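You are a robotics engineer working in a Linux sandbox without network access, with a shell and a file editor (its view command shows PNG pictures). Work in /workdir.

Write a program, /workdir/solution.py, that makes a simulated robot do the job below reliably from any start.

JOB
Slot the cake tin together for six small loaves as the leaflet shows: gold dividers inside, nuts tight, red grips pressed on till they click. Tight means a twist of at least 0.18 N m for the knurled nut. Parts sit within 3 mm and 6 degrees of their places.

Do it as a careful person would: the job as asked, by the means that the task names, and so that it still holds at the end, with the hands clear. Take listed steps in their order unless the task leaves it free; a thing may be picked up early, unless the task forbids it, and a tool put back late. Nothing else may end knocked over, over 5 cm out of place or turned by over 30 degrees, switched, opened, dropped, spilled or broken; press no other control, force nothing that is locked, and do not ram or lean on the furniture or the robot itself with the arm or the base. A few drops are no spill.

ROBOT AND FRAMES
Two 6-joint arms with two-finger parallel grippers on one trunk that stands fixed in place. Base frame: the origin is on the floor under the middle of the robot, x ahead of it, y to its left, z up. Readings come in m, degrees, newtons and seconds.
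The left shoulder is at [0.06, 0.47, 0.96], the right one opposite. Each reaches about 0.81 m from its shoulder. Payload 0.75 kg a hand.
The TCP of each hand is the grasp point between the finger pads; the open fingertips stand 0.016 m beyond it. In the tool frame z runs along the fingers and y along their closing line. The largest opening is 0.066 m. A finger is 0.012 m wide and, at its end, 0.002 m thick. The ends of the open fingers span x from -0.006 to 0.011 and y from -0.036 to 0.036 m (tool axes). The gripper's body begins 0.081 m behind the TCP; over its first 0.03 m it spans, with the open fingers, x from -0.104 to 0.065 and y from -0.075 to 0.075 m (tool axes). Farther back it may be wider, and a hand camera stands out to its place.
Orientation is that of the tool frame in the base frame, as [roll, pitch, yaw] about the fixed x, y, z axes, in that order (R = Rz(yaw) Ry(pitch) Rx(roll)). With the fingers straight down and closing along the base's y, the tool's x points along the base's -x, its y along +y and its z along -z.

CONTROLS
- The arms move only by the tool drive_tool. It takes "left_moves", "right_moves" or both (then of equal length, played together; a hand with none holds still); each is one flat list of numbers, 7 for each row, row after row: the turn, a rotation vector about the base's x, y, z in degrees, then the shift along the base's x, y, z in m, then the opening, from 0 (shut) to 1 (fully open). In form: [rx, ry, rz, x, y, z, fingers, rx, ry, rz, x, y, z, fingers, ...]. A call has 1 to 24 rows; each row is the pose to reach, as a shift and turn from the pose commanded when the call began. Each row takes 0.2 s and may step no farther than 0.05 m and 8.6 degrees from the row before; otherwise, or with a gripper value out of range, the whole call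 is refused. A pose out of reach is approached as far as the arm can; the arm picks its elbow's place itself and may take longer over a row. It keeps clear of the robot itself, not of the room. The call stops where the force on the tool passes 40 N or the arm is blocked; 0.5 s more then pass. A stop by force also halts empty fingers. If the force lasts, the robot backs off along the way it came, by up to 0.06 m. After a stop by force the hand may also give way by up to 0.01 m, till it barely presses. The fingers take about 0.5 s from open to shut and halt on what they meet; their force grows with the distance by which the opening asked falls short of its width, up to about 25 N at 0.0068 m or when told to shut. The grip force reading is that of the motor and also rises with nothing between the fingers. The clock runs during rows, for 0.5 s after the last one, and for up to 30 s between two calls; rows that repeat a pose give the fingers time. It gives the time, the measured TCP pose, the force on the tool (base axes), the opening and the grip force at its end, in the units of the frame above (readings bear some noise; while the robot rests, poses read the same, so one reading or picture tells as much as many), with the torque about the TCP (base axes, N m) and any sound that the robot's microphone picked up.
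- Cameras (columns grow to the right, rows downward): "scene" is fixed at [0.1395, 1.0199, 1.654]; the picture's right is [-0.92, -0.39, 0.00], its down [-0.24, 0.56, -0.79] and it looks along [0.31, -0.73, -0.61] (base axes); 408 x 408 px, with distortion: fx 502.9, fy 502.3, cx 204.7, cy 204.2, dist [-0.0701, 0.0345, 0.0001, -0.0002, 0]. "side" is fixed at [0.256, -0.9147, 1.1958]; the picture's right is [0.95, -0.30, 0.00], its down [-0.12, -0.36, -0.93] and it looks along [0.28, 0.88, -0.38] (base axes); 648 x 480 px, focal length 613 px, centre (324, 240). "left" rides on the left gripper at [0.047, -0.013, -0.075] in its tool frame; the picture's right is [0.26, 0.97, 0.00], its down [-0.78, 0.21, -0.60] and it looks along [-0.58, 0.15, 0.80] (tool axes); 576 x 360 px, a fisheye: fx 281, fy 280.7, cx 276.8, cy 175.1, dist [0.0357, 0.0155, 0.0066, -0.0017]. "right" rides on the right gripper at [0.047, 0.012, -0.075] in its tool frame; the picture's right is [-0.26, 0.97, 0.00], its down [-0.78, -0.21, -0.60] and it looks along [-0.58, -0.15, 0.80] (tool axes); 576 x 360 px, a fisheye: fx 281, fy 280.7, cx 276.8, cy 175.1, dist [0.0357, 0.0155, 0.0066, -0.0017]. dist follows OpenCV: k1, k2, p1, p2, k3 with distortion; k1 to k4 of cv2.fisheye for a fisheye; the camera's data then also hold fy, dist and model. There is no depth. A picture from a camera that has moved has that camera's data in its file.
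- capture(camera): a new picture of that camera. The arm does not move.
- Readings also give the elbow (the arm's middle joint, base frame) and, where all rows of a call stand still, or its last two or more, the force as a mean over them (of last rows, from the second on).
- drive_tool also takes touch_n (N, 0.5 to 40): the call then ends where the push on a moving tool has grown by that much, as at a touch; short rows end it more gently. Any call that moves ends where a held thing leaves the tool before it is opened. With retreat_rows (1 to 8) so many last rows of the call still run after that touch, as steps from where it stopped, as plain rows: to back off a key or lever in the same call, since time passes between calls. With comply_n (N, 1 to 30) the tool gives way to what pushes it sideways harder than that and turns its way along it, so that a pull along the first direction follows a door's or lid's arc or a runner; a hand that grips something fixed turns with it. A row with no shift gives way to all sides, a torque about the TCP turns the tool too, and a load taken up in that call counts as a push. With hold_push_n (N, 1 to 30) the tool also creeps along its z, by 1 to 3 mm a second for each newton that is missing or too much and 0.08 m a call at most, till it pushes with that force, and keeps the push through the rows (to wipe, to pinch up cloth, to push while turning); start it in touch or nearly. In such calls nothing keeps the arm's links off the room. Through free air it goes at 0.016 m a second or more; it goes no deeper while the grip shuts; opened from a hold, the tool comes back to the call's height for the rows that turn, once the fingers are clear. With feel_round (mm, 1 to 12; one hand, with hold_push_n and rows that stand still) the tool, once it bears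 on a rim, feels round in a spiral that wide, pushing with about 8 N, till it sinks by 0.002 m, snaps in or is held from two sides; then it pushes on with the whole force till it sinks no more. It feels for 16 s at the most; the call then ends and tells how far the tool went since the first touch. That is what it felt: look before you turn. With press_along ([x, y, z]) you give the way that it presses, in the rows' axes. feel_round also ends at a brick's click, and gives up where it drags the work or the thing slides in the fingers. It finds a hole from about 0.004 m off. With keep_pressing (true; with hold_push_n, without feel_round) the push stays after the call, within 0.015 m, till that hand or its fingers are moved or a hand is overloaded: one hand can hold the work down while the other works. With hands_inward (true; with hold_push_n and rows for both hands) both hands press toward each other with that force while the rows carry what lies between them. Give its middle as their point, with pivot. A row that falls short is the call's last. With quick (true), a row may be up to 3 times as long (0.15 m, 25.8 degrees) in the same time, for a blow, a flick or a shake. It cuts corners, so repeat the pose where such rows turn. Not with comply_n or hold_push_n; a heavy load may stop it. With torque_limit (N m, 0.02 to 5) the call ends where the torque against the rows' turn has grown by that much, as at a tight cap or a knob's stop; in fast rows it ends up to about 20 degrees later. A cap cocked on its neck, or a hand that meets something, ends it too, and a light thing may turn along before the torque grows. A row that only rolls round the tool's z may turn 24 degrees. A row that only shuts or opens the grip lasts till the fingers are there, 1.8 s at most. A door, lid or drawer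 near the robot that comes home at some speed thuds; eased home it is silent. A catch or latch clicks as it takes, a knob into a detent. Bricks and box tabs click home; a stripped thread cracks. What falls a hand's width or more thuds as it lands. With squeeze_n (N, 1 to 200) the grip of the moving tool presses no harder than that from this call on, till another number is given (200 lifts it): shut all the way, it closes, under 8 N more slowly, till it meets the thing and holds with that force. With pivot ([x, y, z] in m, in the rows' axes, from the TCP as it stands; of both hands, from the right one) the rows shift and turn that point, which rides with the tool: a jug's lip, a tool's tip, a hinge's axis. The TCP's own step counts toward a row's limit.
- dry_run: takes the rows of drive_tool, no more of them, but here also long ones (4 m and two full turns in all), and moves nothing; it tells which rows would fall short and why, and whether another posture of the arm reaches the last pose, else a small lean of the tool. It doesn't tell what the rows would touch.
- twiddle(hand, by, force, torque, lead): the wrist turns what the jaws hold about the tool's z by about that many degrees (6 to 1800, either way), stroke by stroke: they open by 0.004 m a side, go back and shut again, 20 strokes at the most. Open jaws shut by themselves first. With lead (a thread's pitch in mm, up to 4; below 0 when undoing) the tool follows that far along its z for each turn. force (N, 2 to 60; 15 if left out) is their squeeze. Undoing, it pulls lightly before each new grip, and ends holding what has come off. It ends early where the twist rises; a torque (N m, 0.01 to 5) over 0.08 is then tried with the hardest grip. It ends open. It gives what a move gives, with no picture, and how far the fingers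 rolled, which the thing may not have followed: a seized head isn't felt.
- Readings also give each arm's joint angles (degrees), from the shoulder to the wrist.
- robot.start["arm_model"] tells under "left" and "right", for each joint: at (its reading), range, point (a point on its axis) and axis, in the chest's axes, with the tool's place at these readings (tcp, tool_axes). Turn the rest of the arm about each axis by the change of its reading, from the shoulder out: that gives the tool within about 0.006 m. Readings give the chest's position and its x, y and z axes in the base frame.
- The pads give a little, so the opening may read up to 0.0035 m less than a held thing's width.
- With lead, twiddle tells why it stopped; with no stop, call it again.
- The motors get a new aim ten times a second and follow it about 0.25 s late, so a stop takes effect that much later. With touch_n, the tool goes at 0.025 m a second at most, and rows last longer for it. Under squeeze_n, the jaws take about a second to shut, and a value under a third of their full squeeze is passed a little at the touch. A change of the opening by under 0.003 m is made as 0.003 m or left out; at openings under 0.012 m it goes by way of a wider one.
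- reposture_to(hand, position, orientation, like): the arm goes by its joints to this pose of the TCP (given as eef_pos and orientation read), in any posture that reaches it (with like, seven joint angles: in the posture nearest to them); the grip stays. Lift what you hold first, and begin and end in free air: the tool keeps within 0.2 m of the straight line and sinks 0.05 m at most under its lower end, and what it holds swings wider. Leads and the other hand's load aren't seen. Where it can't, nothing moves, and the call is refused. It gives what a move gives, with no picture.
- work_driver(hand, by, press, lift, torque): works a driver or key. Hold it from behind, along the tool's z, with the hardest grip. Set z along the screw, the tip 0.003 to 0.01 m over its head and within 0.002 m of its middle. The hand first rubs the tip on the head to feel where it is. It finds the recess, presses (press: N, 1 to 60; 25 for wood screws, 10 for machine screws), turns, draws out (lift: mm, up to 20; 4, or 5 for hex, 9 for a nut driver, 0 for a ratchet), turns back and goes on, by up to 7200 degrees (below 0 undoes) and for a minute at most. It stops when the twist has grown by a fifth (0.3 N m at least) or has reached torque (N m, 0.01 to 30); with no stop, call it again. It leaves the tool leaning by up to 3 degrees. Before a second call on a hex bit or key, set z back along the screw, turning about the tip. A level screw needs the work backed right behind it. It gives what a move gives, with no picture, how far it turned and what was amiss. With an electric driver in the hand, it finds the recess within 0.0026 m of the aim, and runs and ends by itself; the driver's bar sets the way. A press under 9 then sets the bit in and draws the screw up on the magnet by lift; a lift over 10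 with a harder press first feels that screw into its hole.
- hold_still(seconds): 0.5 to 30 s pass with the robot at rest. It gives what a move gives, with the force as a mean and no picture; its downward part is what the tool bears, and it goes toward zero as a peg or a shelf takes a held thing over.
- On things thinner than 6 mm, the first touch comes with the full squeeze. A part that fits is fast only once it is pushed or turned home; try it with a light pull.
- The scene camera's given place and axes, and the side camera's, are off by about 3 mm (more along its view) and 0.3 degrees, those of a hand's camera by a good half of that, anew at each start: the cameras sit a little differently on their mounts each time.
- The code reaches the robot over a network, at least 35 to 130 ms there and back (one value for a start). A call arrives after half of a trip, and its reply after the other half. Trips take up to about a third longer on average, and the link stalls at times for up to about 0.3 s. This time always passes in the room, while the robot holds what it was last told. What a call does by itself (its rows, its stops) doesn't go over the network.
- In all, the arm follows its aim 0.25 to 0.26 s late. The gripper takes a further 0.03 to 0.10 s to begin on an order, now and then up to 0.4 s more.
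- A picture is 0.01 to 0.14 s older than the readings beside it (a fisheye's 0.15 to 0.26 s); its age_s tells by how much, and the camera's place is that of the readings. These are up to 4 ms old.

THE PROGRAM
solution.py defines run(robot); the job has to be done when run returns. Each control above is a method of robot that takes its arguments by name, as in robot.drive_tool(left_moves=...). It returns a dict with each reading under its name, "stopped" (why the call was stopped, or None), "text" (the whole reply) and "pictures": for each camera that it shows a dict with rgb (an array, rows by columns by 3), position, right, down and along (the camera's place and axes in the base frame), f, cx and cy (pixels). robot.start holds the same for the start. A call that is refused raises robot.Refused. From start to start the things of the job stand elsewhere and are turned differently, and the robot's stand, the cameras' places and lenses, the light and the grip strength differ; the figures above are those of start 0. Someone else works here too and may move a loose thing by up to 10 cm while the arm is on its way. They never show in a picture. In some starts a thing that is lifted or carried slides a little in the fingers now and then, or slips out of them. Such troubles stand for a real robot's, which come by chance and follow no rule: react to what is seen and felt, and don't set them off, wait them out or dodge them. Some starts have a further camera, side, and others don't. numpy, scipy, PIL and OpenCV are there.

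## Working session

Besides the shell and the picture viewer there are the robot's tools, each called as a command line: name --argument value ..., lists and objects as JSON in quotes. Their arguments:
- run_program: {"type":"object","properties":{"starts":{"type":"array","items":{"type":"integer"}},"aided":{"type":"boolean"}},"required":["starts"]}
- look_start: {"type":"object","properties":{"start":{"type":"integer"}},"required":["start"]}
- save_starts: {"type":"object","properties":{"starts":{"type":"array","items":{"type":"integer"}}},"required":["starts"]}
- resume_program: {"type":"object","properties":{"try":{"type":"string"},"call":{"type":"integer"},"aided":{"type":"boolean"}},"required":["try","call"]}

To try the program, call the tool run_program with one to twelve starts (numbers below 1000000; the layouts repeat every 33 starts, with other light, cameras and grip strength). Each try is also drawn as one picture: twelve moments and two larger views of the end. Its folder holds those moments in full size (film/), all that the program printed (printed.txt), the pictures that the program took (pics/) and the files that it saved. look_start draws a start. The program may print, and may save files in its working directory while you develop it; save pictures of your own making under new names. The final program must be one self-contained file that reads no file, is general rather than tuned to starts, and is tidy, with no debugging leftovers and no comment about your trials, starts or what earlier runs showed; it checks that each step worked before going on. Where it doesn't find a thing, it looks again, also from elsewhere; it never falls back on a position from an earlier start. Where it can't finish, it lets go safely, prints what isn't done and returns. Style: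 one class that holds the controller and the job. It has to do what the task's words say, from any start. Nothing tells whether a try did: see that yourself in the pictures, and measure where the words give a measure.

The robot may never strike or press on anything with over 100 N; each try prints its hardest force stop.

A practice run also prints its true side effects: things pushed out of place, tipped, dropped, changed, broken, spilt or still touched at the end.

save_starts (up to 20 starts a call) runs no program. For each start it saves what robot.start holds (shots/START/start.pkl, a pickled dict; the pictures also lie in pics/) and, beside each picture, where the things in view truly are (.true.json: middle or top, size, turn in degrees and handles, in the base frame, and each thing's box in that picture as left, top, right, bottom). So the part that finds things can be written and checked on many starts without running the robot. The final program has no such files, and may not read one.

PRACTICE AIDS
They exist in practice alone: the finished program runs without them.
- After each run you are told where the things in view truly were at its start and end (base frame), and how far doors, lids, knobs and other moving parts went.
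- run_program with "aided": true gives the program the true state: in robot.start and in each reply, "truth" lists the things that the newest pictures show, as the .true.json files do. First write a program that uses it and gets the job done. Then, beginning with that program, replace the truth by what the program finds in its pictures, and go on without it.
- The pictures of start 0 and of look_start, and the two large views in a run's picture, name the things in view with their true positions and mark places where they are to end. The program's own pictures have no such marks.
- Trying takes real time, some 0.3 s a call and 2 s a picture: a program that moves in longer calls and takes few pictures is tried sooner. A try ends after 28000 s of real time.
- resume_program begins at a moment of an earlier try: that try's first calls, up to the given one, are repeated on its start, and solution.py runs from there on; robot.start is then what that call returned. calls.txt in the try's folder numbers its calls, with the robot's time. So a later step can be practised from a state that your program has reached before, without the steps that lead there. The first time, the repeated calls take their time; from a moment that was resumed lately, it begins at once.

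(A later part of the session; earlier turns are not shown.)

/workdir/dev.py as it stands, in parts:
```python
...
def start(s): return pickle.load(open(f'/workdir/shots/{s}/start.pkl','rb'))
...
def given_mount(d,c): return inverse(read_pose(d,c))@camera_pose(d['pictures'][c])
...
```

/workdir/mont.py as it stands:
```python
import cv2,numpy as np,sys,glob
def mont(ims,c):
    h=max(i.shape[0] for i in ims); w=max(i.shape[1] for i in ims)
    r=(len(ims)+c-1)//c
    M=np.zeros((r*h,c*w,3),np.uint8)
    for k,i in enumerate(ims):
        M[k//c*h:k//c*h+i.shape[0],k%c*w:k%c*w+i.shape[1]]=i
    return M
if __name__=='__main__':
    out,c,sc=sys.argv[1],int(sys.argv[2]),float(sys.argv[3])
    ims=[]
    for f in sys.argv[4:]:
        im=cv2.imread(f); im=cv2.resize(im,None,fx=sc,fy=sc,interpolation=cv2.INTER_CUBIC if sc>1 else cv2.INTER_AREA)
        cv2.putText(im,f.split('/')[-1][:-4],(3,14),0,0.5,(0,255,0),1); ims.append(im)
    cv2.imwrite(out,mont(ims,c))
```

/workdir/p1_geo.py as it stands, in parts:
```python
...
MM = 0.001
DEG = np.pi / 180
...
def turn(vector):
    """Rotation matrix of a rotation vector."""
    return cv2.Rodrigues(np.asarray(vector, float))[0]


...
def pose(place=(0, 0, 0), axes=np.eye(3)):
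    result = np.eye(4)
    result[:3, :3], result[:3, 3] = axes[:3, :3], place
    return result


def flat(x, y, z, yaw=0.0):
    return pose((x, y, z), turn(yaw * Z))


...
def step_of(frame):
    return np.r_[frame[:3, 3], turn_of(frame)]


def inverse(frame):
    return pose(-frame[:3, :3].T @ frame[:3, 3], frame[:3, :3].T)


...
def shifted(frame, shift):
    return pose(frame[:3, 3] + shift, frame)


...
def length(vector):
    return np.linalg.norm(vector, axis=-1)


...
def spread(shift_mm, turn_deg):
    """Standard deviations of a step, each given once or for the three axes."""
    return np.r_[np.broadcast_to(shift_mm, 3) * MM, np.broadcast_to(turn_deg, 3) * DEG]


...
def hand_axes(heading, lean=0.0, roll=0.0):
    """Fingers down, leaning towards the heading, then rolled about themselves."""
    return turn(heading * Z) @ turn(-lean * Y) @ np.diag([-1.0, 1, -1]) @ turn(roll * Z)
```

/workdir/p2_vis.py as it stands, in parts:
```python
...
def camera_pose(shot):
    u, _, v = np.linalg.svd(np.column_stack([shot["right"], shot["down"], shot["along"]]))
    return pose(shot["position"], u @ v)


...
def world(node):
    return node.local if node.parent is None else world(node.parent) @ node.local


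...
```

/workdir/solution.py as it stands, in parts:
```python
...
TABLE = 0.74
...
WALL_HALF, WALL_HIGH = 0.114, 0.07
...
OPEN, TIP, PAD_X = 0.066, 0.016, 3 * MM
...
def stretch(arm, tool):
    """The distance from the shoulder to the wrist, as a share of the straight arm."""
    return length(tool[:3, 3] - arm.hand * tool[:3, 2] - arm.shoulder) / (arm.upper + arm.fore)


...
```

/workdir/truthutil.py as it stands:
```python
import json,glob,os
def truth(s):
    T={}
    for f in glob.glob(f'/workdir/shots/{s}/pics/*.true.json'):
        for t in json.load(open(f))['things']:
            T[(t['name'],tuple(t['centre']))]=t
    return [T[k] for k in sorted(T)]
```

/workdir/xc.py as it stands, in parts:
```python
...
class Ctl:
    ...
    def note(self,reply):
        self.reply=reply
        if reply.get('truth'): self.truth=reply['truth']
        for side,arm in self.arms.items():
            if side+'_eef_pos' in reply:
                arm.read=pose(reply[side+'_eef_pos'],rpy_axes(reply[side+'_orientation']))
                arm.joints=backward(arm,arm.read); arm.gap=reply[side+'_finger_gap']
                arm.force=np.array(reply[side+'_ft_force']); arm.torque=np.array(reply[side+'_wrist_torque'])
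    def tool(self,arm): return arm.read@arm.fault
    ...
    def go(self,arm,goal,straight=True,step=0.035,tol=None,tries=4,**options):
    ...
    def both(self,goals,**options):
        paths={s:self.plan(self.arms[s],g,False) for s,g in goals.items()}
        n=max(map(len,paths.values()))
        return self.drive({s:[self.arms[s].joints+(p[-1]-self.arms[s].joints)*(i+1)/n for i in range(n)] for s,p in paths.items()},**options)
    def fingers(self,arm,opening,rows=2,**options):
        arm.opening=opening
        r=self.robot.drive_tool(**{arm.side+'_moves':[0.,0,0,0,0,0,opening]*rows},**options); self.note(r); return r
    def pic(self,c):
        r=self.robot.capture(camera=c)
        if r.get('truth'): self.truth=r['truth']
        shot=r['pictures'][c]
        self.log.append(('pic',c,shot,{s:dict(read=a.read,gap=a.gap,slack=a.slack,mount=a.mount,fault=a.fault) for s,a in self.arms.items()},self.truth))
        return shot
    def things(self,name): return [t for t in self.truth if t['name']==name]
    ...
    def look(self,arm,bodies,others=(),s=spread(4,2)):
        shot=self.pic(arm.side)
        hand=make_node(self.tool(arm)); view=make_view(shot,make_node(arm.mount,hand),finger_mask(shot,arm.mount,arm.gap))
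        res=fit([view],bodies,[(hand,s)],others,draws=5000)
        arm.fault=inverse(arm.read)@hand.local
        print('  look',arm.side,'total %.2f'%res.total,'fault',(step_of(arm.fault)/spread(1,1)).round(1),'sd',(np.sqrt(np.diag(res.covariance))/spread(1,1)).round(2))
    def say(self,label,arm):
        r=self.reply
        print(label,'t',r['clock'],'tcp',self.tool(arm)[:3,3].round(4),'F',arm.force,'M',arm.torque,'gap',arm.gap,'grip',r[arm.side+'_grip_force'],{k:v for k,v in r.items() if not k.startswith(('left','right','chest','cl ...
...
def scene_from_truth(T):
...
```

```bash
cd /workdir && cut -c1-330 runs/008_start0/printed.txt | sed "s/'size': [^]]*], //; s/'name': //; s/'centre': //"
```

```text
side wall stretch 0.9297639891490338 [-13.  57.  54. -39.  47. 105.]
  look left total 0.79 fault [-3.9 -3.   2.6  0.6  0.2  0.4] sd [0.41 0.18 0.26 0.1  0.12 0.09]
  go left ['3.9/0.3', '1.5/0.4']
  look left total 0.78 fault [-1.  -1.4  1.6  0.5  0.3  0.7] sd [0.2  0.1  0.19 0.12 0.15 0.11]
  go left ['1.1/0.2']
pinch t 38.7 tcp [0.67   0.2309 0.8117] F [-3.5  1.5  5.6] M [0.04 0.08 0.1 ] gap 0.0082 grip 6.7 {}
{'side wall', [0.674, 0.23, 0.783], 'yaw': -90.0, 'tilt': 3, 'foot_top_z': [0.748, 0.818]}
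   T small wall stand [0.545, 0.23, 0.754] -90.0 0
lift t 41.0 tcp [0.6642 0.2347 0.8174] F [ 11.7  -2.3 -13.2] M [-0.1   0.11  0.14] gap 0.0059 grip 7.8 {}
{'side wall', [0.669, 0.234, 0.788], 'yaw': -89.0, 'tilt': 4, 'foot_top_z': [0.753, 0.823]}
   T small wall stand [0.541, 0.233, 0.757] -89.0 1
stopped: stopped in row 4 (left hand): the arm was blocked; the commanded pose is now the measured one
{'side wall', [0.662, 0.231, 0.807], 'yaw': -90.0, 'tilt': 8, 'foot_top_z': [0.772, 0.842]}
  look left total 0.11 fault [ 2.1 -4.   0.7  2.3  0.2 -1.3] sd [1.1  0.93 0.47 0.23 0.43 0.12]
{'side wall', [0.55, -0.003, 0.841], 'yaw': -86.0, 'tilt': 13, 'foot_top_z': [0.793, 0.889]} expected [ 0.5407 -0.0096  0.8426]
 fit [0.08 0.37 0.1  0.45 0.2  0.16 0.19 0.07 0.08 0.11] held change [-3.2  0.5  1.5 -0.4  2.4  1. ] centre [ 0.5395 -0.0085  0.8428] {'side wall', [0.55, -0.003, 0.841], 'yaw': -86.0, 'tilt': 13, 'foot_top_z': [0.793, 0.89]}
  go left ['9.9/2.4', '8.5/0.8', '6.9/0.5', '5.8/0.6']
 fit [0.07 0.05 0.11 0.04 0.17 0.11 0.16 0.05 0.09 0.08] held change [-3.1  0.6  1.6 -0.3  2.5  1.1] centre [ 0.5555 -0.0202  0.8088] {'side wall', [0.563, -0.01, 0.805], 'yaw': -88.0, 'tilt': 16, 'foot_top_z': [0.756, 0.855]}
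  go left ['9.8/1.2', '8.6/1.4', '7.2/1.6', '6.7/1.1']
in t 59.8 tcp [ 0.5462 -0.0368  0.8294] F [-6.6 11.5 24.6] M [ 0.59  0.23 -0.85] gap 0.0165 grip 25.2 {'stops so far': 1}
{'side wall', [0.564, -0.026, 0.8], 'yaw': -90.0, 'tilt': 32, 'foot_top_z': [0.757, 0.843]} goal [ 0.5505 -0.0225  0.742 ]
   T tin floor plate [0.422, -0.274, 0.782] -37.0 0
stopped: stopped in row 2 (left hand): the held thing left the tool; the commanded pose is now the measured one
{'side wall', [0.561, -0.021, 0.795], 'yaw': -92.0, 'tilt': 35, 'foot_top_z': [0.764, 0.826]}
   T tin floor plate [0.422, -0.274, 0.782] -37.0 0
side wall stretch 0.861753414542856 [-15.  46.  72. -38.  59.  95.]
  look left total 0.21 fault [ 4.4 -6.9  7.4  5.2  1.6 -5.7] sd [0.74 0.24 0.63 0.09 0.08 0.11]
  go left ['3.2/0.3', '3.3/0.4', '2.1/0.3', '1.0/0.2']
  look left total 0.20 fault [ 0.2 -9.5  9.1  5.4  0.2 -5.5] sd [0.61 0.22 0.53 0.08 0.07 0.1 ]
  go left ['1.3/0.2']
pinch t 74.3 tcp [0.5654 0.2294 0.8132] F [ 1.6 -2.   1.6] M [ 0.03  0.1  -0.08] gap 0.0 grip 19.5 {'stops so far': 1}
{'side wall', [0.469, 0.0, 0.785], 'yaw': -92.0, 'tilt': 3, 'foot_top_z': [0.748, 0.822]}
   T small wall stand [0.451, 0.004, 0.756] -92.0 1
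lift t 76.0 tcp [0.5636 0.231  0.8528] F [ 0.6 -0.8 -3.5] M [-0.02 -0.11  0.09] gap 0.0 grip 19.4 {'stops so far': 1}
{'side wall', [0.469, 0.0, 0.785], 'yaw': -92.0, 'tilt': 3, 'foot_top_z': [0.748, 0.822]}
   T small wall stand [0.451, 0.004, 0.756] -92.0 1
{'side wall', [0.469, 0.0, 0.785], 'yaw': -92.0, 'tilt': 3, 'foot_top_z': [0.748, 0.822]}
OUT OF REACH left [ 0.4156 -0.1286  0.927 ] 1.0013216700249206
  look left total 0.11 fault [ -5.  -10.1   8.1   7.4  -2.1  -4.4] sd [0.95 1.06 0.6  0.23 0.22 0.16]
{'side wall', [0.469, 0.0, 0.785], 'yaw': -92.0, 'tilt': 3, 'foot_top_z': [0.748, 0.822]} expected [ 0.4053 -0.1442  0.8884]
 fit [0.07 0.2  0.13 0.14 0.15 0.24 0.11 0.06 0.06 0.12] held change [ 2.   0.1 -0.8  0.7  1.4  0.7] centre [ 0.4059 -0.1471  0.888 ] {'side wall', [0.469, 0.0, 0.785], 'yaw': -92.0, 'tilt': 3, 'foot_top_z': [0.748, 0.822]}
  go left ['6.9/0.5', '3.7/0.3', '6.5/0.8', '3.2/0.2']
 fit [0.18 0.1  0.12 0.13 0.17 0.16 0.16 0.04 0.07 0.11] held change [ 1.8  0.1 -0.8  0.6  1.4  0.6] centre [ 0.4109 -0.1361  0.7999] {'side wall', [0.469, 0.0, 0.785], 'yaw': -92.0, 'tilt': 3, 'foot_top_z': [0.748, 0.822]}
  go left ['3.1/0.4', '0.4/0.2']
in t 92.8 tcp [ 0.4097 -0.1345  0.8051] F [ 0.5 -1.7  3. ] M [0.08 0.1  0.06] gap 0.0 grip 19.9 {'stops so far': 1}
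{'side wall', [0.469, 0.0, 0.785], 'yaw': -92.0, 'tilt': 3, 'foot_top_z': [0.748, 0.822]} goal [ 0.412  -0.1372  0.742 ]
   T tin floor plate [0.422, -0.274, 0.782] -37.0 0
{'side wall', [0.469, -0.001, 0.785], 'yaw': -92.0, 'tilt': 3, 'foot_top_z': [0.748, 0.822]}
   T tin floor plate [0.421, -0.275, 0.782] -37.0 0
middle divider stretch 0.9498082029768689 [-13.  59.  48. -35.  69.  88.]
  look left total 0.19 fault [ -3.2 -11.4   8.6  10.   -2.4  -6.2] sd [0.86 0.38 0.76 0.12 0.2  0.12]
  go left ['5.2/0.5', '3.4/0.1', '1.3/0.2']
  look left total 0.25 fault [ -1.  -11.1   9.9   8.7   1.9  -8.9] sd [0.76 0.22 0.71 0.09 0.1  0.1 ]
  go left ['3.3/0.3', '1.5/0.4', '1.4/0.4']
pinch t 108.3 tcp [0.6191 0.2294 0.8132] F [ 4.5 -0.9 -0.8] M [-0.01  0.06 -0.05] gap 0.0 grip 19.9 {'stops so far': 1}
{'middle divider', [0.526, -0.01, 0.785], 'yaw': -92.0, 'tilt': 1, 'foot_top_z': [0.749, 0.822]}
   T small blue tray [0.755, 0.475, 0.76] -90.0 0
lift t 110.1 tcp [0.6199 0.2307 0.8538] F [ 0.7 -0.2 -2.9] M [-0.05 -0.11  0.1 ] gap 0.0 grip 19.2 {'stops so far': 1}
{'middle divider', [0.526, -0.01, 0.785], 'yaw': -92.0, 'tilt': 1, 'foot_top_z': [0.749, 0.822]}
   T small blue tray [0.755, 0.475, 0.76] -90.0 0
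{'middle divider', [0.526, -0.01, 0.785], 'yaw': -92.0, 'tilt': 1, 'foot_top_z': [0.749, 0.822]}
  look left total 0.10 fault [  1.8 -13.2  11.8   7.9   1.1  -8.5] sd [1.15 0.98 0.83 0.26 0.32 0.16]
{'middle divider', [0.526, -0.01, 0.785], 'yaw': -92.0, 'tilt': 1, 'foot_top_z': [0.749, 0.822]} expected [ 0.4743 -0.0841  0.8815]
 fit [0.04 0.23 0.11 0.12 0.11 0.16 0.17 0.06 0.08 0.14] held change [ 2.4 -0.4  2.5  0.8  2.9  0.3] centre [ 0.4767 -0.0879  0.8864] {'middle divider', [0.526, -0.01, 0.785], 'yaw': -92.0, 'tilt': 1, 'foot_top_z': [0.749, 0.822]}
  go left ['4.2/0.8', '5.7/0.5', '1.3/0.2']
 fit [0.07 0.16 0.11 0.11 0.1  0.22 0.09 0.08 0.07 0.11] held change [ 2.6 -0.6  2.   1.   2.9  0.4] centre [ 0.4807 -0.0782  0.8075] {'middle divider', [0.526, -0.01, 0.785], 'yaw': -92.0, 'tilt': 1, 'foot_top_z': [0.749, 0.822]}
  go left ['2.5/0.3', '1.2/0.2', '3.0/0.6', '1.1/0.2']
in t 126.8 tcp [ 0.4834 -0.0746  0.8133] F [-2.6  3.4  9.3] M [0.16 0.27 0.04] gap 0.0 grip 19.4 {'stops so far': 1}
{'middle divider', [0.526, -0.01, 0.785], 'yaw': -92.0, 'tilt': 1, 'foot_top_z': [0.749, 0.822]} goal [ 0.4814 -0.0797  0.742 ]
   T tin floor plate [0.421, -0.275, 0.782] -37.0 0
{'middle divider', [0.523, -0.011, 0.785], 'yaw': -92.0, 'tilt': 3, 'foot_top_z': [0.749, 0.822]}
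   T tin floor plate [0.421, -0.275, 0.782] -37.0 0
```

```bash
cd /workdir && ls runs/008_start0/pics | grep png | head -14 | tr '\n' ' '; python3 - <<'EOF'
import cv2,glob
from mont import mont
fs=sorted(glob.glob('runs/008_start0/pics/*_side.png'))[:3]; fl=sorted(glob.glob('runs/008_start0/pics/*_left.png'))[:4]
a=[cv2.resize(cv2.imread(f)[90:270,230:460],None,fx=2.5,fy=2.5,interpolation=cv2.INTER_CUBIC) for f in fs]
b=[cv2.resize(cv2.imread(f),(575,360)) for f in fl[1:]]
import numpy as np
cv2.imwrite('v/a.png',np.vstack([np.hstack(a),np.hstack(b)]))
EOF
```

```text
033_left.png 034_right.png 040_left.png 044_left.png 047_left.png 048_side.png 051_side.png 054_left.png 055_side.png 058_left.png 059_right.png 060_side.png 061_scene.png 062_left.png 
```

View /workdir/v/a.png

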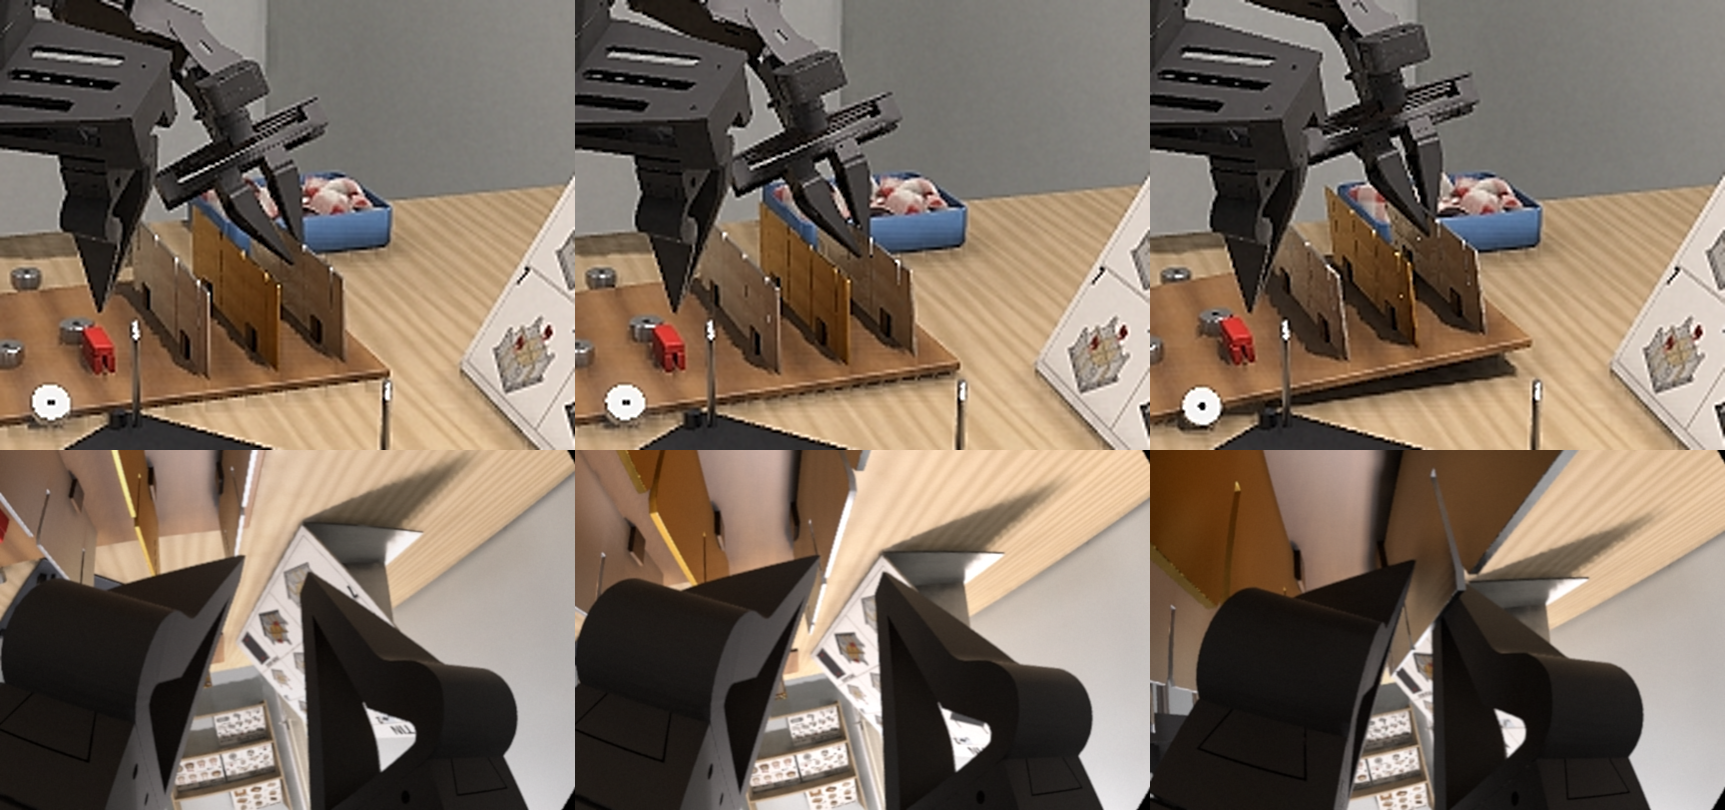

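```bash
cd /workdir && cat > x4.py <<'EOF'
def wall_truth(c,name,near):
    t=min(c.things(name),key=lambda t:length(np.array(t['centre'])-near)); return t
def brief(t): return '%s y%d t%d'%(t['centre'],t['yaw'],t['tilt'])
def job(c):
    L,R=c.left,c.right
    T=pickle.load(open('/workdir/runs/006_start0/log.pkl','rb'))['start']['truth']
    plate,small,large,walls=scene_from_truth(T); plate.local=flat(0.481,-0.08,TABLE,-50.3*DEG); large.local=flat(0.539,-0.382,TABLE,2*DEG); bodies=[plate,small,large]+walls
    c.go(R,pose((0.3,-0.35,1.0),hand_axes(0.4,0.2)),False)
    for w,skew,depth,sq,name in ((walls[2],22,0.007,7,'side wall'),(walls[1],10,0.010,12,'middle divider'),(walls[0],0,0.017,200,'side wall')):
        W=world(w); lean=25*DEG
        A=hand_axes(0,lean); low=A@np.array([0.008,0,TIP])
        pivot=np.array([0,0,WALL_HIGH-depth/2])
        g=W@pose(pivot,turn(skew*DEG*X))@pose(-depth/2*Z-low,A)
        print(name,'skew',skew,'stretch',stretch(L,g))
        c.fingers(L,0.35,1,squeeze_n=200)
        c.go(L,shifted(c.tool(L),0.04*Z))
        c.go(L,shifted(g,0.07*Z),False); c.look(L,bodies)
        c.go(L,shifted(g,0.025*Z),tol=1.5*MM); c.look(L,bodies); c.go(L,g,tol=1.0*MM)
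        c.fingers(L,0,3,squeeze_n=sq); c.say('pinch',L); c.pic('left'); c.pic('side'); print(brief(wall_truth(c,name,W[:3,3])))
        g=c.tool(L)
        for i in range(14):
            z=c.tool(L)[2,3]-g[2,3]
            if z>0.024: break
            c.go(L,shifted(g,(z+0.005)*Z),step=0.0025)
            st=c.things('small wall stand')[0]
            print('  ',((c.tool(L)[:3,3]-g[:3,3])/MM).round(1),L.force,L.gap,brief(wall_truth(c,name,W[:3,3])),brief(st))
            if st['centre'][2]>0.7555: print('STAND LIFTS'); break
        c.pic('side')
        if z>0.024:
            c.fingers(L,0,3,squeeze_n=200); c.go(L,shifted(g,0.09*Z),tol=2*MM); c.pic('side'); c.pic('left'); print(brief(wall_truth(c,name,W[:3,3]))); 
            r=c.robot.hold_still(seconds=2); c.note(r); c.say('held',L); print(brief(wall_truth(c,name,W[:3,3])))
            c.go(L,pose((0.3,0.62,0.9),hand_axes(-1.0,0.3)),False); c.fingers(L,1,2); bodies.remove(w)
        else:
            c.go(L,g); c.fingers(L,0.35,2,squeeze_n=200)
EOF
cat p1_geo.py p2_vis.py p3_*.py xc.py x4.py > solution.py
```

```text
(no output)
```

resume_program --try "runs/006_start0" --call 26 --aided true

```text
start 0: the program crashed; ended at 62 s after 31 calls; force stops 0; side effects: none; picture: runs/009_start0/film.png
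truly, at the start (base frame, m): tin floor plate middle [0.54, -0.076, 0.782], turned -91.0 degrees; side wall middle [0.565, 0.23, 0.783], turned -90.0 degrees; side wall middle [0.675, 0.23, 0.783], turned -90.0 degrees; middle divider middle [0.62, 0.23, 0.783], turned -90.0 degrees; end wall middle [0.532, -0.271, 0.783], turned -1.0 degrees; end wall middle [0.529, -0.391, 0.783], turned -1.0 degrees; cross divider middle [0.531, -0.331, 0.783], turned -1.0 degrees; cross divider middle [0.528, -0.451, 0.783], turned -1.0 degrees; knurled nut middle [0.488, 0.23, 0.755], turned 71.0 degrees; knurled nut middle [0.477, 0.395, 0.747], turned 113.0 degrees; knurled nut middle [0.425, 0.197, 0.755], turned -90.0 degrees; knurled nut middle [0.438, 0.09, 0.754], turned -119.0 degrees; tin grip middle [0.372, 0.348, 0.752], turned -99.0 degrees; tin grip middle [0.493, 0.175, 0.759], turned -90.0 degrees; small wall stand middle [0.545, 0.23, 0.754], turned -90.0 degrees
truly, at the end (base frame, m): tin floor plate middle [0.481, -0.08, 0.782], turned -50.0 degrees; side wall middle [0.565, 0.23, 0.783], turned -90.0 degrees; side wall middle [0.711, 0.227, 0.755], turned -90.0 degrees; middle divider middle [0.62, 0.231, 0.783], turned -90.0 degrees; end wall middle [0.536, -0.291, 0.783], turned 2.0 degrees; end wall middle [0.54, -0.411, 0.783], turned 2.0 degrees; cross divider middle [0.538, -0.351, 0.783], turned 2.0 degrees; cross divider middle [0.543, -0.471, 0.783], turned 2.0 degrees; knurled nut middle [0.488, 0.23, 0.755], turned 71.0 degrees; knurled nut middle [0.477, 0.395, 0.747], turned 113.0 degrees; knurled nut middle [0.425, 0.197, 0.755], turned -90.0 degrees; knurled nut middle [0.438, 0.09, 0.754], turned -118.0 degrees; tin grip middle [0.372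, 0.348, 0.752], turned -99.0 degrees; tin grip middle [0.493, 0.175, 0.759], turned -90.0 degrees; large wall stand middle [0.539, -0.382, 0.754], turned -88.0 degrees
side wall skew 22 stretch 0.9323236405388134
  look left total 0.79 fault [ 1.6 -0.6  0.9  0.4  0.5  0.2] sd [0.55 0.21 0.28 0.11 0.14 0.1 ]
  go left ['3.6/0.3', '3.7/0.7', '2.1/0.2', '0.3/0.4']
  look left total 0.81 fault [-0.4 -0.5  0.4  0.5  0.5  0.7] sd [0.3  0.11 0.21 0.11 0.1  0.08]
  go left ['0.8/0.3']
pinch t 41.4 tcp [0.6697 0.2302 0.8242] F [ 4.3 -0.8  5. ] M [ 0.06  0.29 -0.02] gap 0.0059 grip 9.5 {}
[0.674, 0.23, 0.783] y-90 t2
   [-1.9 -0.1  0.5] [ 5.  -1.7 -6.3] 0.0053 [0.673, 0.23, 0.783] y-90 t3 [0.545, 0.23, 0.754] y-90 t0
   [-1.   0.2  1.4] [ 5.4 -2.6 -4.6] 0.0055 [0.674, 0.231, 0.784] y-90 t2 [0.545, 0.23, 0.754] y-90 t0
   [-0.2 -0.   5.6] [ 1.1 -0.7 -4.9] 0.0059 [0.674, 0.23, 0.788] y-90 t1 [0.545, 0.23, 0.754] y-90 t0
   [-1.2 -0.8  8.9] [-0.3 -1.1 -5.7] 0.0055 [0.674, 0.23, 0.791] y-90 t2 [0.545, 0.23, 0.754] y-90 t0
   [-0.1 -0.8 15.2] [ 7.5 -2.6 -3.9] 0.0057 [0.675, 0.229, 0.797] y-90 t1 [0.545, 0.23, 0.754] y-90 t0
stopped: stopped in row 3 (left hand): the held thing left the tool; the commanded pose is now the measured one
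   [ 2.3  0.7 27.7] [-3.3  0.5 -0.2] 0.0 [0.711, 0.227, 0.755] y-90 t66 [0.545, 0.23, 0.754] y-90 t0
  go left ['15.6/0.8', '1.4/0.4']
[0.711, 0.227, 0.755] y-90 t66
held t 55.5 tcp [0.6695 0.229  0.9163] F [ 3.1 -1.4 -1. ] M [ 0.08  0.01 -0.03] gap 0.0 grip 19.9 {}
[0.711, 0.227, 0.755] y-90 t66
Traceback (most recent call last):
  File "solution.py", line 760, in run
    try: job(c)
         ~~~^^^
  File "solution.py", line 793, in job
    c.go(L,pose((0.3,0.62,0.9),hand_axes(-1.0,0.3)),False); c.fingers(L,1,2); bodies.remove(w)
                                                                              ~~~~~~~~~~~~~^^^
ValueError: The truth value of an array with more than one element is ambiguous. Use a.any() or a.all()
```

```bash
cd /workdir && cut -c1-200 runs/009_start0/printed.txt | head -42
```

```text
side wall skew 22 stretch 0.9323236405388134
  look left total 0.79 fault [ 1.6 -0.6  0.9  0.4  0.5  0.2] sd [0.55 0.21 0.28 0.11 0.14 0.1 ]
  go left ['3.6/0.3', '3.7/0.7', '2.1/0.2', '0.3/0.4']
  look left total 0.81 fault [-0.4 -0.5  0.4  0.5  0.5  0.7] sd [0.3  0.11 0.21 0.11 0.1  0.08]
  go left ['0.8/0.3']
pinch t 41.4 tcp [0.6697 0.2302 0.8242] F [ 4.3 -0.8  5. ] M [ 0.06  0.29 -0.02] gap 0.0059 grip 9.5 {}
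[0.674, 0.23, 0.783] y-90 t2
   [-1.9 -0.1  0.5] [ 5.  -1.7 -6.3] 0.0053 [0.673, 0.23, 0.783] y-90 t3 [0.545, 0.23, 0.754] y-90 t0
   [-1.   0.2  1.4] [ 5.4 -2.6 -4.6] 0.0055 [0.674, 0.231, 0.784] y-90 t2 [0.545, 0.23, 0.754] y-90 t0
   [-0.2 -0.   5.6] [ 1.1 -0.7 -4.9] 0.0059 [0.674, 0.23, 0.788] y-90 t1 [0.545, 0.23, 0.754] y-90 t0
   [-1.2 -0.8  8.9] [-0.3 -1.1 -5.7] 0.0055 [0.674, 0.23, 0.791] y-90 t2 [0.545, 0.23, 0.754] y-90 t0
   [-0.1 -0.8 15.2] [ 7.5 -2.6 -3.9] 0.0057 [0.675, 0.229, 0.797] y-90 t1 [0.545, 0.23, 0.754] y-90 t0
stopped: stopped in row 3 (left hand): the held thing left the tool; the commanded pose is now the measured one
   [ 2.3  0.7 27.7] [-3.3  0.5 -0.2] 0.0 [0.711, 0.227, 0.755] y-90 t66 [0.545, 0.23, 0.754] y-90 t0
  go left ['15.6/0.8', '1.4/0.4']
[0.711, 0.227, 0.755] y-90 t66
held t 55.5 tcp [0.6695 0.229  0.9163] F [ 3.1 -1.4 -1. ] M [ 0.08  0.01 -0.03] gap 0.0 grip 19.9 {}
[0.711, 0.227, 0.755] y-90 t66
Traceback (most recent call last):
  File "solution.py", line 760, in run
    try: job(c)
         ~~~^^^
  File "solution.py", line 793, in job
    c.go(L,pose((0.3,0.62,0.9),hand_axes(-1.0,0.3)),False); c.fingers(L,1,2); bodies.remove(w)
                                                                              ~~~~~~~~~~~~~^^^
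ValueError: The truth value of an array with more than one element is ambiguous. Use a.any() or a.all()
```

```bash
cd /workdir && sed -i "s/((walls\[2\],22,0.007,7,'side wall'),(walls\[1\],10,0.010,12,'middle divider')/((walls[2],10,0.016,12,'side wall'),(walls[1],6,0.02,200,'middle divider')/; s/bodies.remove(w)/bodies=[b for b in bodies if b is not w]/; s/c.go(L,pose((0.3,0.62,0.9),hand_axes(-1.0,0.3)),False)/c.go(L,pose((0.45,0.62,0.85),hand_axes(-0.5,0.3)),False)/" x4.py && cat p1_geo.py p2_vis.py p3_*.py xc.py x4.py > solution.py
```

```text
(no output)
```

resume_program --try "runs/006_start0" --call 26 --aided true

```text
start 0: the program ran to its end; ended at 130 s after 99 calls; force stops 0; side effects: tin side0 on the floor; tin side1 on the floor; tin spine on the floor; tin side1 was dropped, not set down; tin spine was dropped, not set down; tin side0 was dropped, not set down; picture: runs/010_start0/film.png
truly, at the start (base frame, m): tin floor plate middle [0.54, -0.076, 0.782], turned -91.0 degrees; side wall middle [0.565, 0.23, 0.783], turned -90.0 degrees; side wall middle [0.675, 0.23, 0.783], turned -90.0 degrees; middle divider middle [0.62, 0.23, 0.783], turned -90.0 degrees; end wall middle [0.532, -0.271, 0.783], turned -1.0 degrees; end wall middle [0.529, -0.391, 0.783], turned -1.0 degrees; cross divider middle [0.531, -0.331, 0.783], turned -1.0 degrees; cross divider middle [0.528, -0.451, 0.783], turned -1.0 degrees; knurled nut middle [0.488, 0.23, 0.755], turned 71.0 degrees; knurled nut middle [0.477, 0.395, 0.747], turned 113.0 degrees; knurled nut middle [0.425, 0.197, 0.755], turned -90.0 degrees; knurled nut middle [0.438, 0.09, 0.754], turned -119.0 degrees; tin grip middle [0.372, 0.348, 0.752], turned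 -99.0 degrees; tin grip middle [0.493, 0.175, 0.759], turned -90.0 degrees; small wall stand middle [0.545, 0.23, 0.754], turned -90.0 degrees
truly, at the end (base frame, m): tin floor plate middle [0.481, -0.08, 0.782], turned -50.0 degrees; side wall middle [0.425, 0.615, 0.006], turned -21.0 degrees; side wall middle [0.424, 0.619, 0.001], turned -17.0 degrees; middle divider middle [0.443, 0.653, 0.004], turned -26.0 degrees; end wall middle [0.536, -0.291, 0.783], turned 2.0 degrees; end wall middle [0.54, -0.411, 0.783], turned 2.0 degrees; cross divider middle [0.538, -0.351, 0.783], turned 2.0 degrees; cross divider middle [0.543, -0.471, 0.783], turned 2.0 degrees; knurled nut middle [0.49, 0.23, 0.755], turned 71.0 degrees; knurled nut middle [0.477, 0.395, 0.747], turned 113.0 degrees; knurled nut middle [0.427, 0.197, 0.755], turned -90.0 degrees; knurled nut middle [0.438, 0.09, 0.754], turned -118.0 degrees; tin grip middle [0.372, 0.348, 0.752], turned -99.0 degrees; tin grip middle [0.495, 0.175, 0.759], turned -90.0 degrees; checked tea towel middle [0.757, 0.475, 0.762], its own corners [[0.674, 0.546, 0.745], [0.674, 0.414, 0.745], [0.829, 0.406, 0.78], [0.799, 0.546, 0.746]], 21% lying open; small blue tray middle [0.755, 0.475, 0.76], turned -90.0 degrees
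'3.9/0.4', '1.6/0.2', '1.2/0.3']
  look left total 0.69 fault [ 0.4 -0.7  1.   0.3  0.6  0.4] sd [0.31 0.08 0.2  0.06 0.05 0.05]
  go left ['2.4/0.4', '1.8/0.4', '2.3/0.2', '1.4/0.1']
pinch t 78.7 tcp [0.6175 0.228  0.8184] F [-8.9  3.1  0.2] M [-0.11  0.1   0.07] gap 0.0019 grip 24.8 {}
[0.62, 0.229, 0.783] y-90 t3
   [-1.7  0.7  0.9] [-1.   0.2 -6.6] 0.0017 [0.618, 0.23, 0.784] y-90 t4 [0.545, 0.231, 0.755] y-90 t0
   [-1.7  0.5  1.1] [ 3.4 -1.4 -6.9] 0.0017 [0.618, 0.23, 0.784] y-90 t4 [0.545, 0.231, 0.754] y-90 t0
   [-1.5  0.   1.9] [-1.1 -0.4 -5.2] 0.0017 [0.618, 0.23, 0.785] y-90 t4 [0.545, 0.231, 0.754] y-90 t0
   [-0.6 -2.4  6.5] [ 5.5 -1.6 -4. ] 0.0017 [0.619, 0.227, 0.789] y-90 t4 [0.546, 0.23, 0.754] y-90 t0
   [-0.5 -1.8 13.1] [-1.9 -0.9 -5.8] 0.0017 [0.62, 0.228, 0.796] y-90 t5 [0.547, 0.23, 0.754] y-90 t0
   [ 1.3  0.4 20.4] [ 3.9 -1.  -4.9] 0.0017 [0.622, 0.23, 0.803] y-90 t6 [0.547, 0.23, 0.754] y-90 t0
   [ 3.1  2.5 29.3] [ 7.4 -1.8 -2.8] 0.0017 [0.625, 0.232, 0.81] y-89 t7 [0.547, 0.23, 0.754] y-90 t0
  go left ['2.4/0.2', '1.6/0.3']
[0.62, 0.23, 0.869] y-89 t5
held t 93.2 tcp [0.6173 0.2281 0.9087] F [ 1.6 -0.3 -2.9] M [-0.07 -0.12  0.04] gap 0.0017 grip 24.8 {}
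[0.621, 0.23, 0.871] y-89 t6
side wall skew 0 stretch 0.8747465844812485
  look left total 0.69 fault [ 5.2 -1.4 -2.  -0.   0.9 -0.6] sd [0.35 0.17 0.36 0.06 0.05 0.06]
  go left ['2.4/0.6', '2.0/0.2', '1.2/0.2']
  look left total 0.65 fault [ 0.  -3.2  1.2  0.3  0.8  0.2] sd [0.44 0.1  0.31 0.05 0.04 0.06]
  go left ['3.8/0.5', '2.8/0.6', '1.0/0.1', '1.3/0.2']
pinch t 112.5 tcp [0.5648 0.2287 0.8203] F [-1.7  0.7  1.7] M [-0.09 -0.12  0.13] gap 0.0017 grip 25.2 {}
[0.567, 0.23, 0.783] y-90 t0
   [-0.4  0.4  3.9] [ 4.3 -0.9 -3.4] 0.0017 [0.567, 0.231, 0.787] y-90 t0 [0.547, 0.23, 0.754] y-90 t0
   [-0.3  0.1  8.2] [ 4.4 -0.5 -3.3] 0.0017 [0.567, 0.23, 0.791] y-90 t0 [0.547, 0.23, 0.754] y-90 t0
   [-0.4  0.5 13.6] [ 3.2 -0.6 -3.8] 0.0017 [0.567, 0.231, 0.797] y-90 t1 [0.547, 0.23, 0.754] y-90 t0
   [-0.5  0.2 17.1] [ 0.9 -0.1 -3.6] 0.0017 [0.567, 0.231, 0.8] y-90 t0 [0.547, 0.23, 0.754] y-90 t0
   [-0.7  0.4 20.7] [-0.4 -0.4 -3.8] 0.0017 [0.567, 0.231, 0.804] y-90 t0 [0.547, 0.23, 0.754] y-90 t0
   [-0.4  0.2 25.1] [ 0.5  0.4 -4. ] 0.0017 [0.567, 0.231, 0.808] y-90 t0 [0.547, 0.23, 0.754] y-90 t0
  go left ['1.3/0.1']
[0.568, 0.23, 0.874] y-90 t0
held t 124.8 tcp [0.5654 0.2281 0.9127] F [ 0.8 -0.6 -3.5] M [-0.04 -0.1   0.08] gap 0.0017 grip 25.0 {}
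[0.568, 0.23, 0.875] y-90 t1
```

```bash
cd /workdir && cut -c1-160 runs/010_start0/printed.txt | head -36
```

```text
side wall skew 10 stretch 0.9961145847165921
OUT OF REACH left [0.6733 0.2295 0.8897] 1.0100272042672578
  look left total 0.78 fault [-4.5 -1.9  2.8  0.3  0.5  0.4] sd [0.39 0.18 0.23 0.09 0.1  0.06]
OUT OF REACH left [0.675  0.2348 0.8457] 0.9976703881214664
OUT OF REACH left [0.675  0.2348 0.8457] 0.9976703881214664
OUT OF REACH left [0.675  0.2348 0.8457] 0.9976703881214664
OUT OF REACH left [0.675  0.2348 0.8457] 0.9976703881214664
OUT OF REACH left [0.675  0.2348 0.8457] 0.9976703881214664
  go left ['13.7/1.2', '22.5/2.1', '6.4/0.4', '6.7/0.5']
  look left total 0.70 fault [ 0.1 -1.3  3.3  0.4  0.8  0.2] sd [0.29 0.08 0.18 0.08 0.09 0.07]
  go left ['2.4/0.4', '3.5/0.3', '8.4/0.7', '1.6/0.1']
pinch t 46.1 tcp [0.6734 0.2281 0.8287] F [-8.2  2.3  0.2] M [-0.06 -0.01  0.1 ] gap 0.0029 grip 12.2 {}
[0.676, 0.23, 0.784] y-90 t1
   [-0.8 -2.2  6.1] [11.4 -2.7 -3.6] 0.0021 [0.681, 0.228, 0.79] y-90 t11 [0.545, 0.23, 0.754] y-90 t0
OUT OF REACH left [0.6741 0.2294 0.843 ] 0.9957138834497045
   [ 0.3  1.3 17.6] [-0.2  0.4 -2.7] 0.0021 [0.683, 0.231, 0.801] y-89 t11 [0.545, 0.23, 0.754] y-90 t0
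OUT OF REACH left [0.6741 0.2294 0.8545] 0.9977783552140871
   [-1.4  1.3  9.7] [-5.4  1.4 -1.9] 0.0021 [0.68, 0.231, 0.793] y-89 t10 [0.545, 0.23, 0.754] y-90 t0
OUT OF REACH left [0.6741 0.2294 0.8466] 0.9963252714039371
   [ 3.7 -0.3 25.1] [ 8.2 -1.3 -2.8] 0.0021 [0.687, 0.229, 0.809] y-89 t12 [0.545, 0.23, 0.754] y-90 t0
OUT OF REACH left [0.6741 0.2294 0.9219] 1.0169386228865382
OUT OF REACH left [0.6741 0.2294 0.9219] 1.0169386228865382
OUT OF REACH left [0.6741 0.2294 0.9219] 1.0169386228865382
OUT OF REACH left [0.6741 0.2294 0.9219] 1.0169386228865382
OUT OF REACH left [0.6741 0.2294 0.9219] 1.0169386228865382
  go left ['11.4/0.3', '11.1/0.4', '11.7/0.3', '12.2/0.5']
[0.565, 0.23, 0.783] y-90 t0
held t 59.6 tcp [0.6632 0.2308 0.9147] F [-0.8  0.2 -0.5] M [ 0.04 -0.03  0.07] gap 0.0017 grip 25.1 {}
[0.565, 0.23, 0.783] y-90 t0
middle divider skew 6 stretch 0.9298923683186578
  look left total 0.73 fault [ 5.4  1.  -2.  -0.   0.9 -0.6] sd [0.38 0.14 0.3  0.06 0.07 0.06]
  go left ['3.9/0.4', '1.6/0.2', '1.2/0.3']
  look left total 0.69 fault [ 0.4 -0.7  1.   0.3  0.6  0.4] sd [0.31 0.08 0.2  0.06 0.05 0.05]
  go left ['2.4/0.4', '1.8/0.4', '2.3/0.2', '1.4/0.1']
pinch t 78.7 tcp [0.6175 0.228  0.8184] F [-8.9  3.1  0.2] M [-0.11  0.1   0.07] gap 0.0019 grip 24.8 {}
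[0.62, 0.229, 0.783] y-90 t3
```

```bash
cd /workdir
python3 - <<'EOF'
from dev import *
ims=[]
for s in (3,7,13,24):
    d=start(s)
    for c in ('left','right'): ims.append(d['pictures'][c]['rgb'][...,::-1])
    ims.append(cv2.resize(d['pictures']['scene']['rgb'][...,::-1],(360,360)))
cv2.imwrite('v/a.png',np.vstack([np.hstack(ims[i:i+3]) for i in range(0,12,3)]))
L=pickle.load(open('runs/010_start0/log.pkl','rb'))
g=given_mount(start(0),'left')
for e in L['log']:
    if e[0]=='pic' and e[1]=='left':
        print(e[2].get('age_s'),(step_of(inverse(e[3]['left']['read'])@camera_pose(e[2])@inverse(g))/spread(1,1)).round(1))
print(e[2].keys() if e[0]=='pic' else [x for x in L['log'] if x[0]=='pic'][0][2].keys())
EOF
```

```text
0.209 [ 0.2 -0.2  0.2  0.1 -0.   0.1]
0.215 [ 0.2  0.5 -1.  -0.1  0.   0.1]
0.216 [ 0.8  0.1 -0.2  0.   0.1  0.1]
0.217 [ 0.8 -0.  -0.1  0.   0.1  0. ]
0.209 [ 1.   0.2 -0.3  0.   0.   0.1]
0.218 [ 1.   0.  -0.2  0.  -0.   0.1]
0.22 [ 0.8  0.  -0.  -0.   0.   0. ]
0.207 [ 0.9  0.3 -0.4  0.   0.   0. ]
0.228 [ 0.5  0.6 -0.6 -0.1  0.1  0.1]
0.21 [ 1.   0.2 -0.3  0.   0.   0.1]
0.219 [ 0.9  0.2 -0.2  0.1  0.   0. ]
0.233 [ 1.1 -0.1 -0.4  0.1  0.   0.1]
dict_keys(['position', 'right', 'down', 'along', 'f', 'cx', 'cy', 'fy', 'dist', 'model', 'age_s', 'rgb'])
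```

View /workdir/v/a.png

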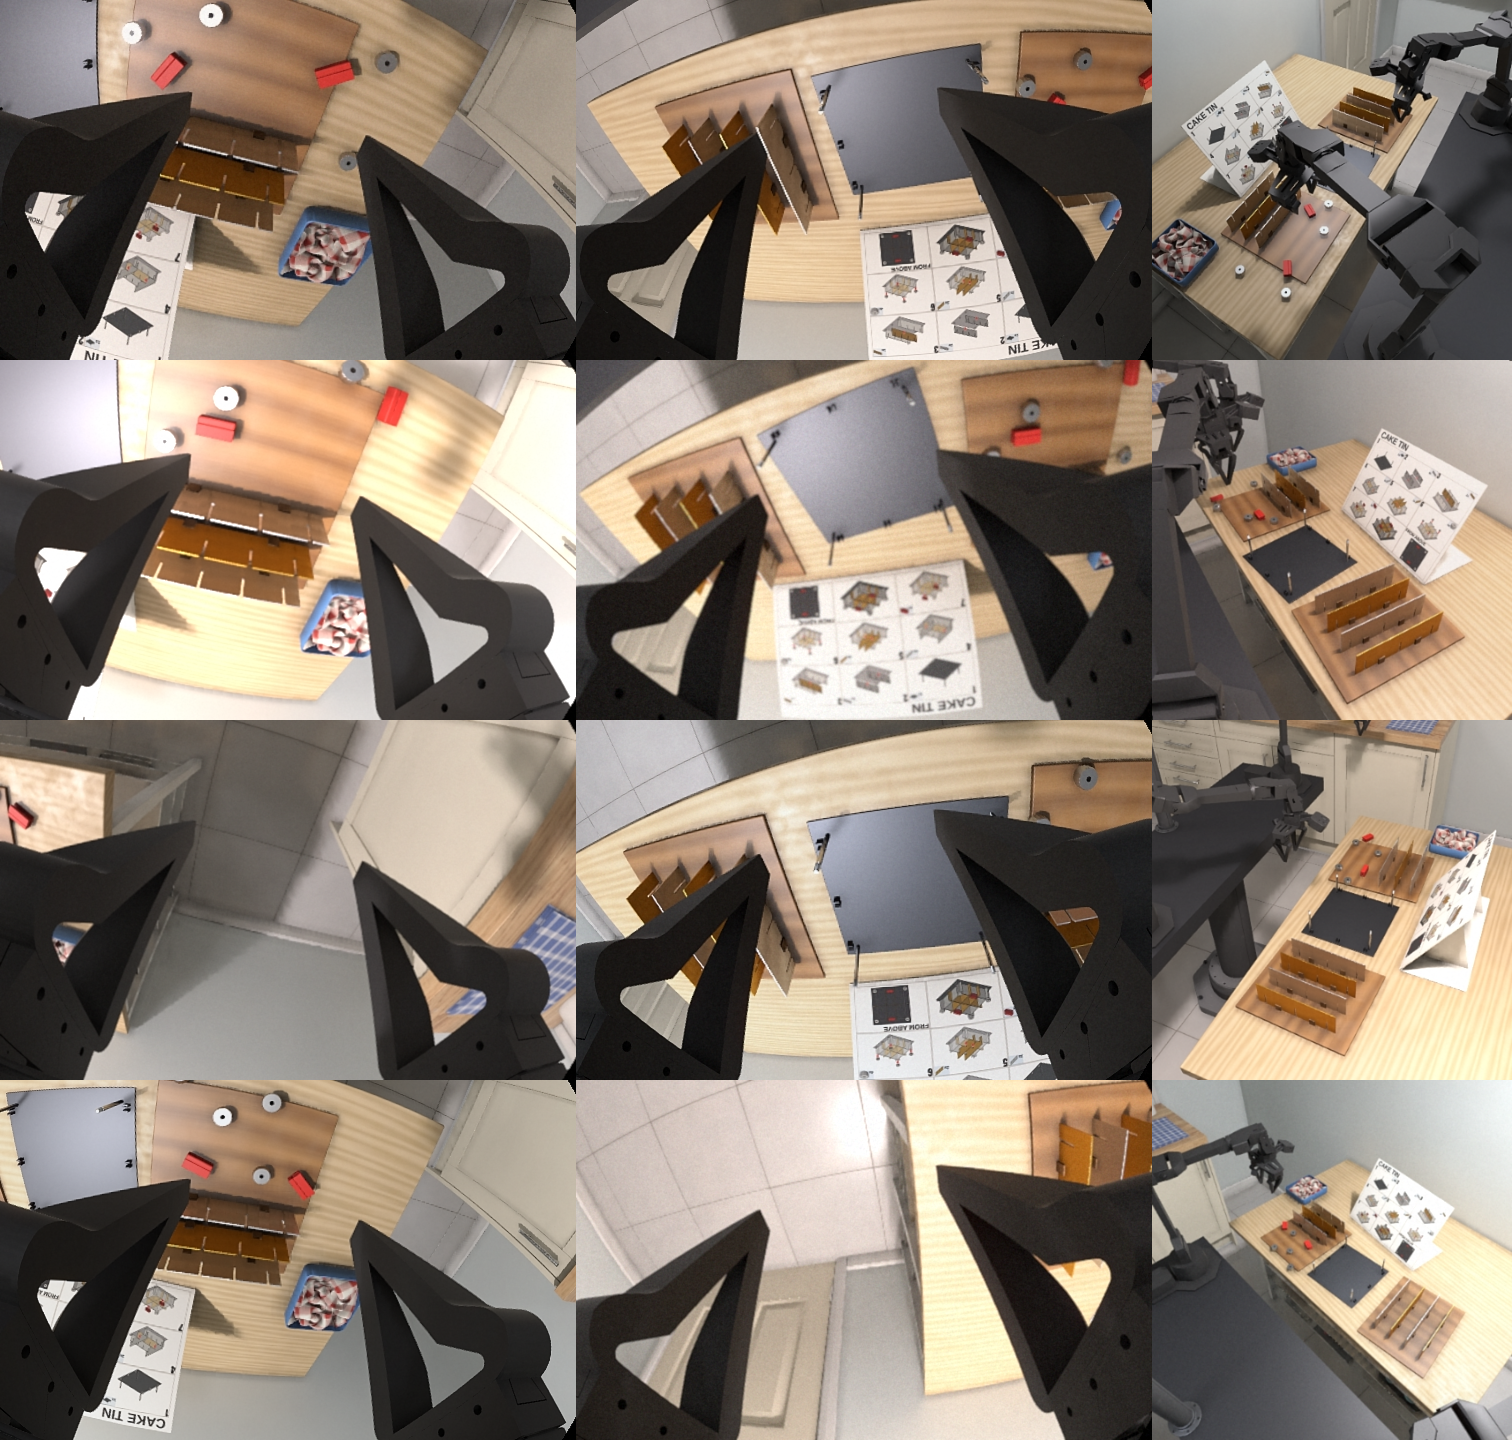

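```bash
cd /workdir && cat > x5.py <<'EOF'
def job(c):
    L,R=c.left,c.right
    known={}
    def pics(*cs):
        time.sleep(0.25)
        for k in cs:
            if k in c.robot.start['pictures']:
                c.pic(k)
                for t in c.truth: known[t['name'],tuple(t['centre'])]=t
    print(L.read[:3,3],R.read[:3,3],(L.joints/DEG).round(),(R.joints/DEG).round())
    c.both({'left':pose((0.34,0.3,1.04),hand_axes(-5*DEG,-8*DEG)),'right':pose((0.37,-0.07,1.04),hand_axes(10*DEG,-5*DEG))}); pics('left','right','scene','side')
    c.both({'left':pose((0.37,0.05,1.04),hand_axes(-15*DEG,-5*DEG)),'right':pose((0.37,-0.36,1.04),hand_axes(5*DEG,-8*DEG))}); pics('left','right','scene','side')
    c.both({'left':pose((0.3,0.42,0.98),hand_axes(-20*DEG,-15*DEG)),'right':pose((0.28,-0.45,1.1),hand_axes(0,0))}); pics('left','scene','side')
    for t in sorted([t for t in known.values() if t['name'] in('knurled nut','tin grip')],key=lambda t:-t['centre'][1]):
        p=np.array(t['centre']); d=p-L.shoulder; h=np.arctan2(d[1],d[0])
        for dz,dh in ((0.11,0),(0.075,-55*DEG)):
            g=pose(p+dz*Z,hand_axes(h+dh))
            for lean in range(0,40,5):
                g=pose(p+dz*Z,turn(h*Z)@turn(-lean*DEG*Y)@turn(-h*Z)@hand_axes(h+dh))
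                if stretch(L,g)<0.96: break
            c.go(L,g,False); pics('left')
    c.log.append(('known',list(known.values())))
EOF
cat p1_geo.py p2_vis.py p3_*.py xc.py x5.py > solution.py
```

```text
(no output)
```

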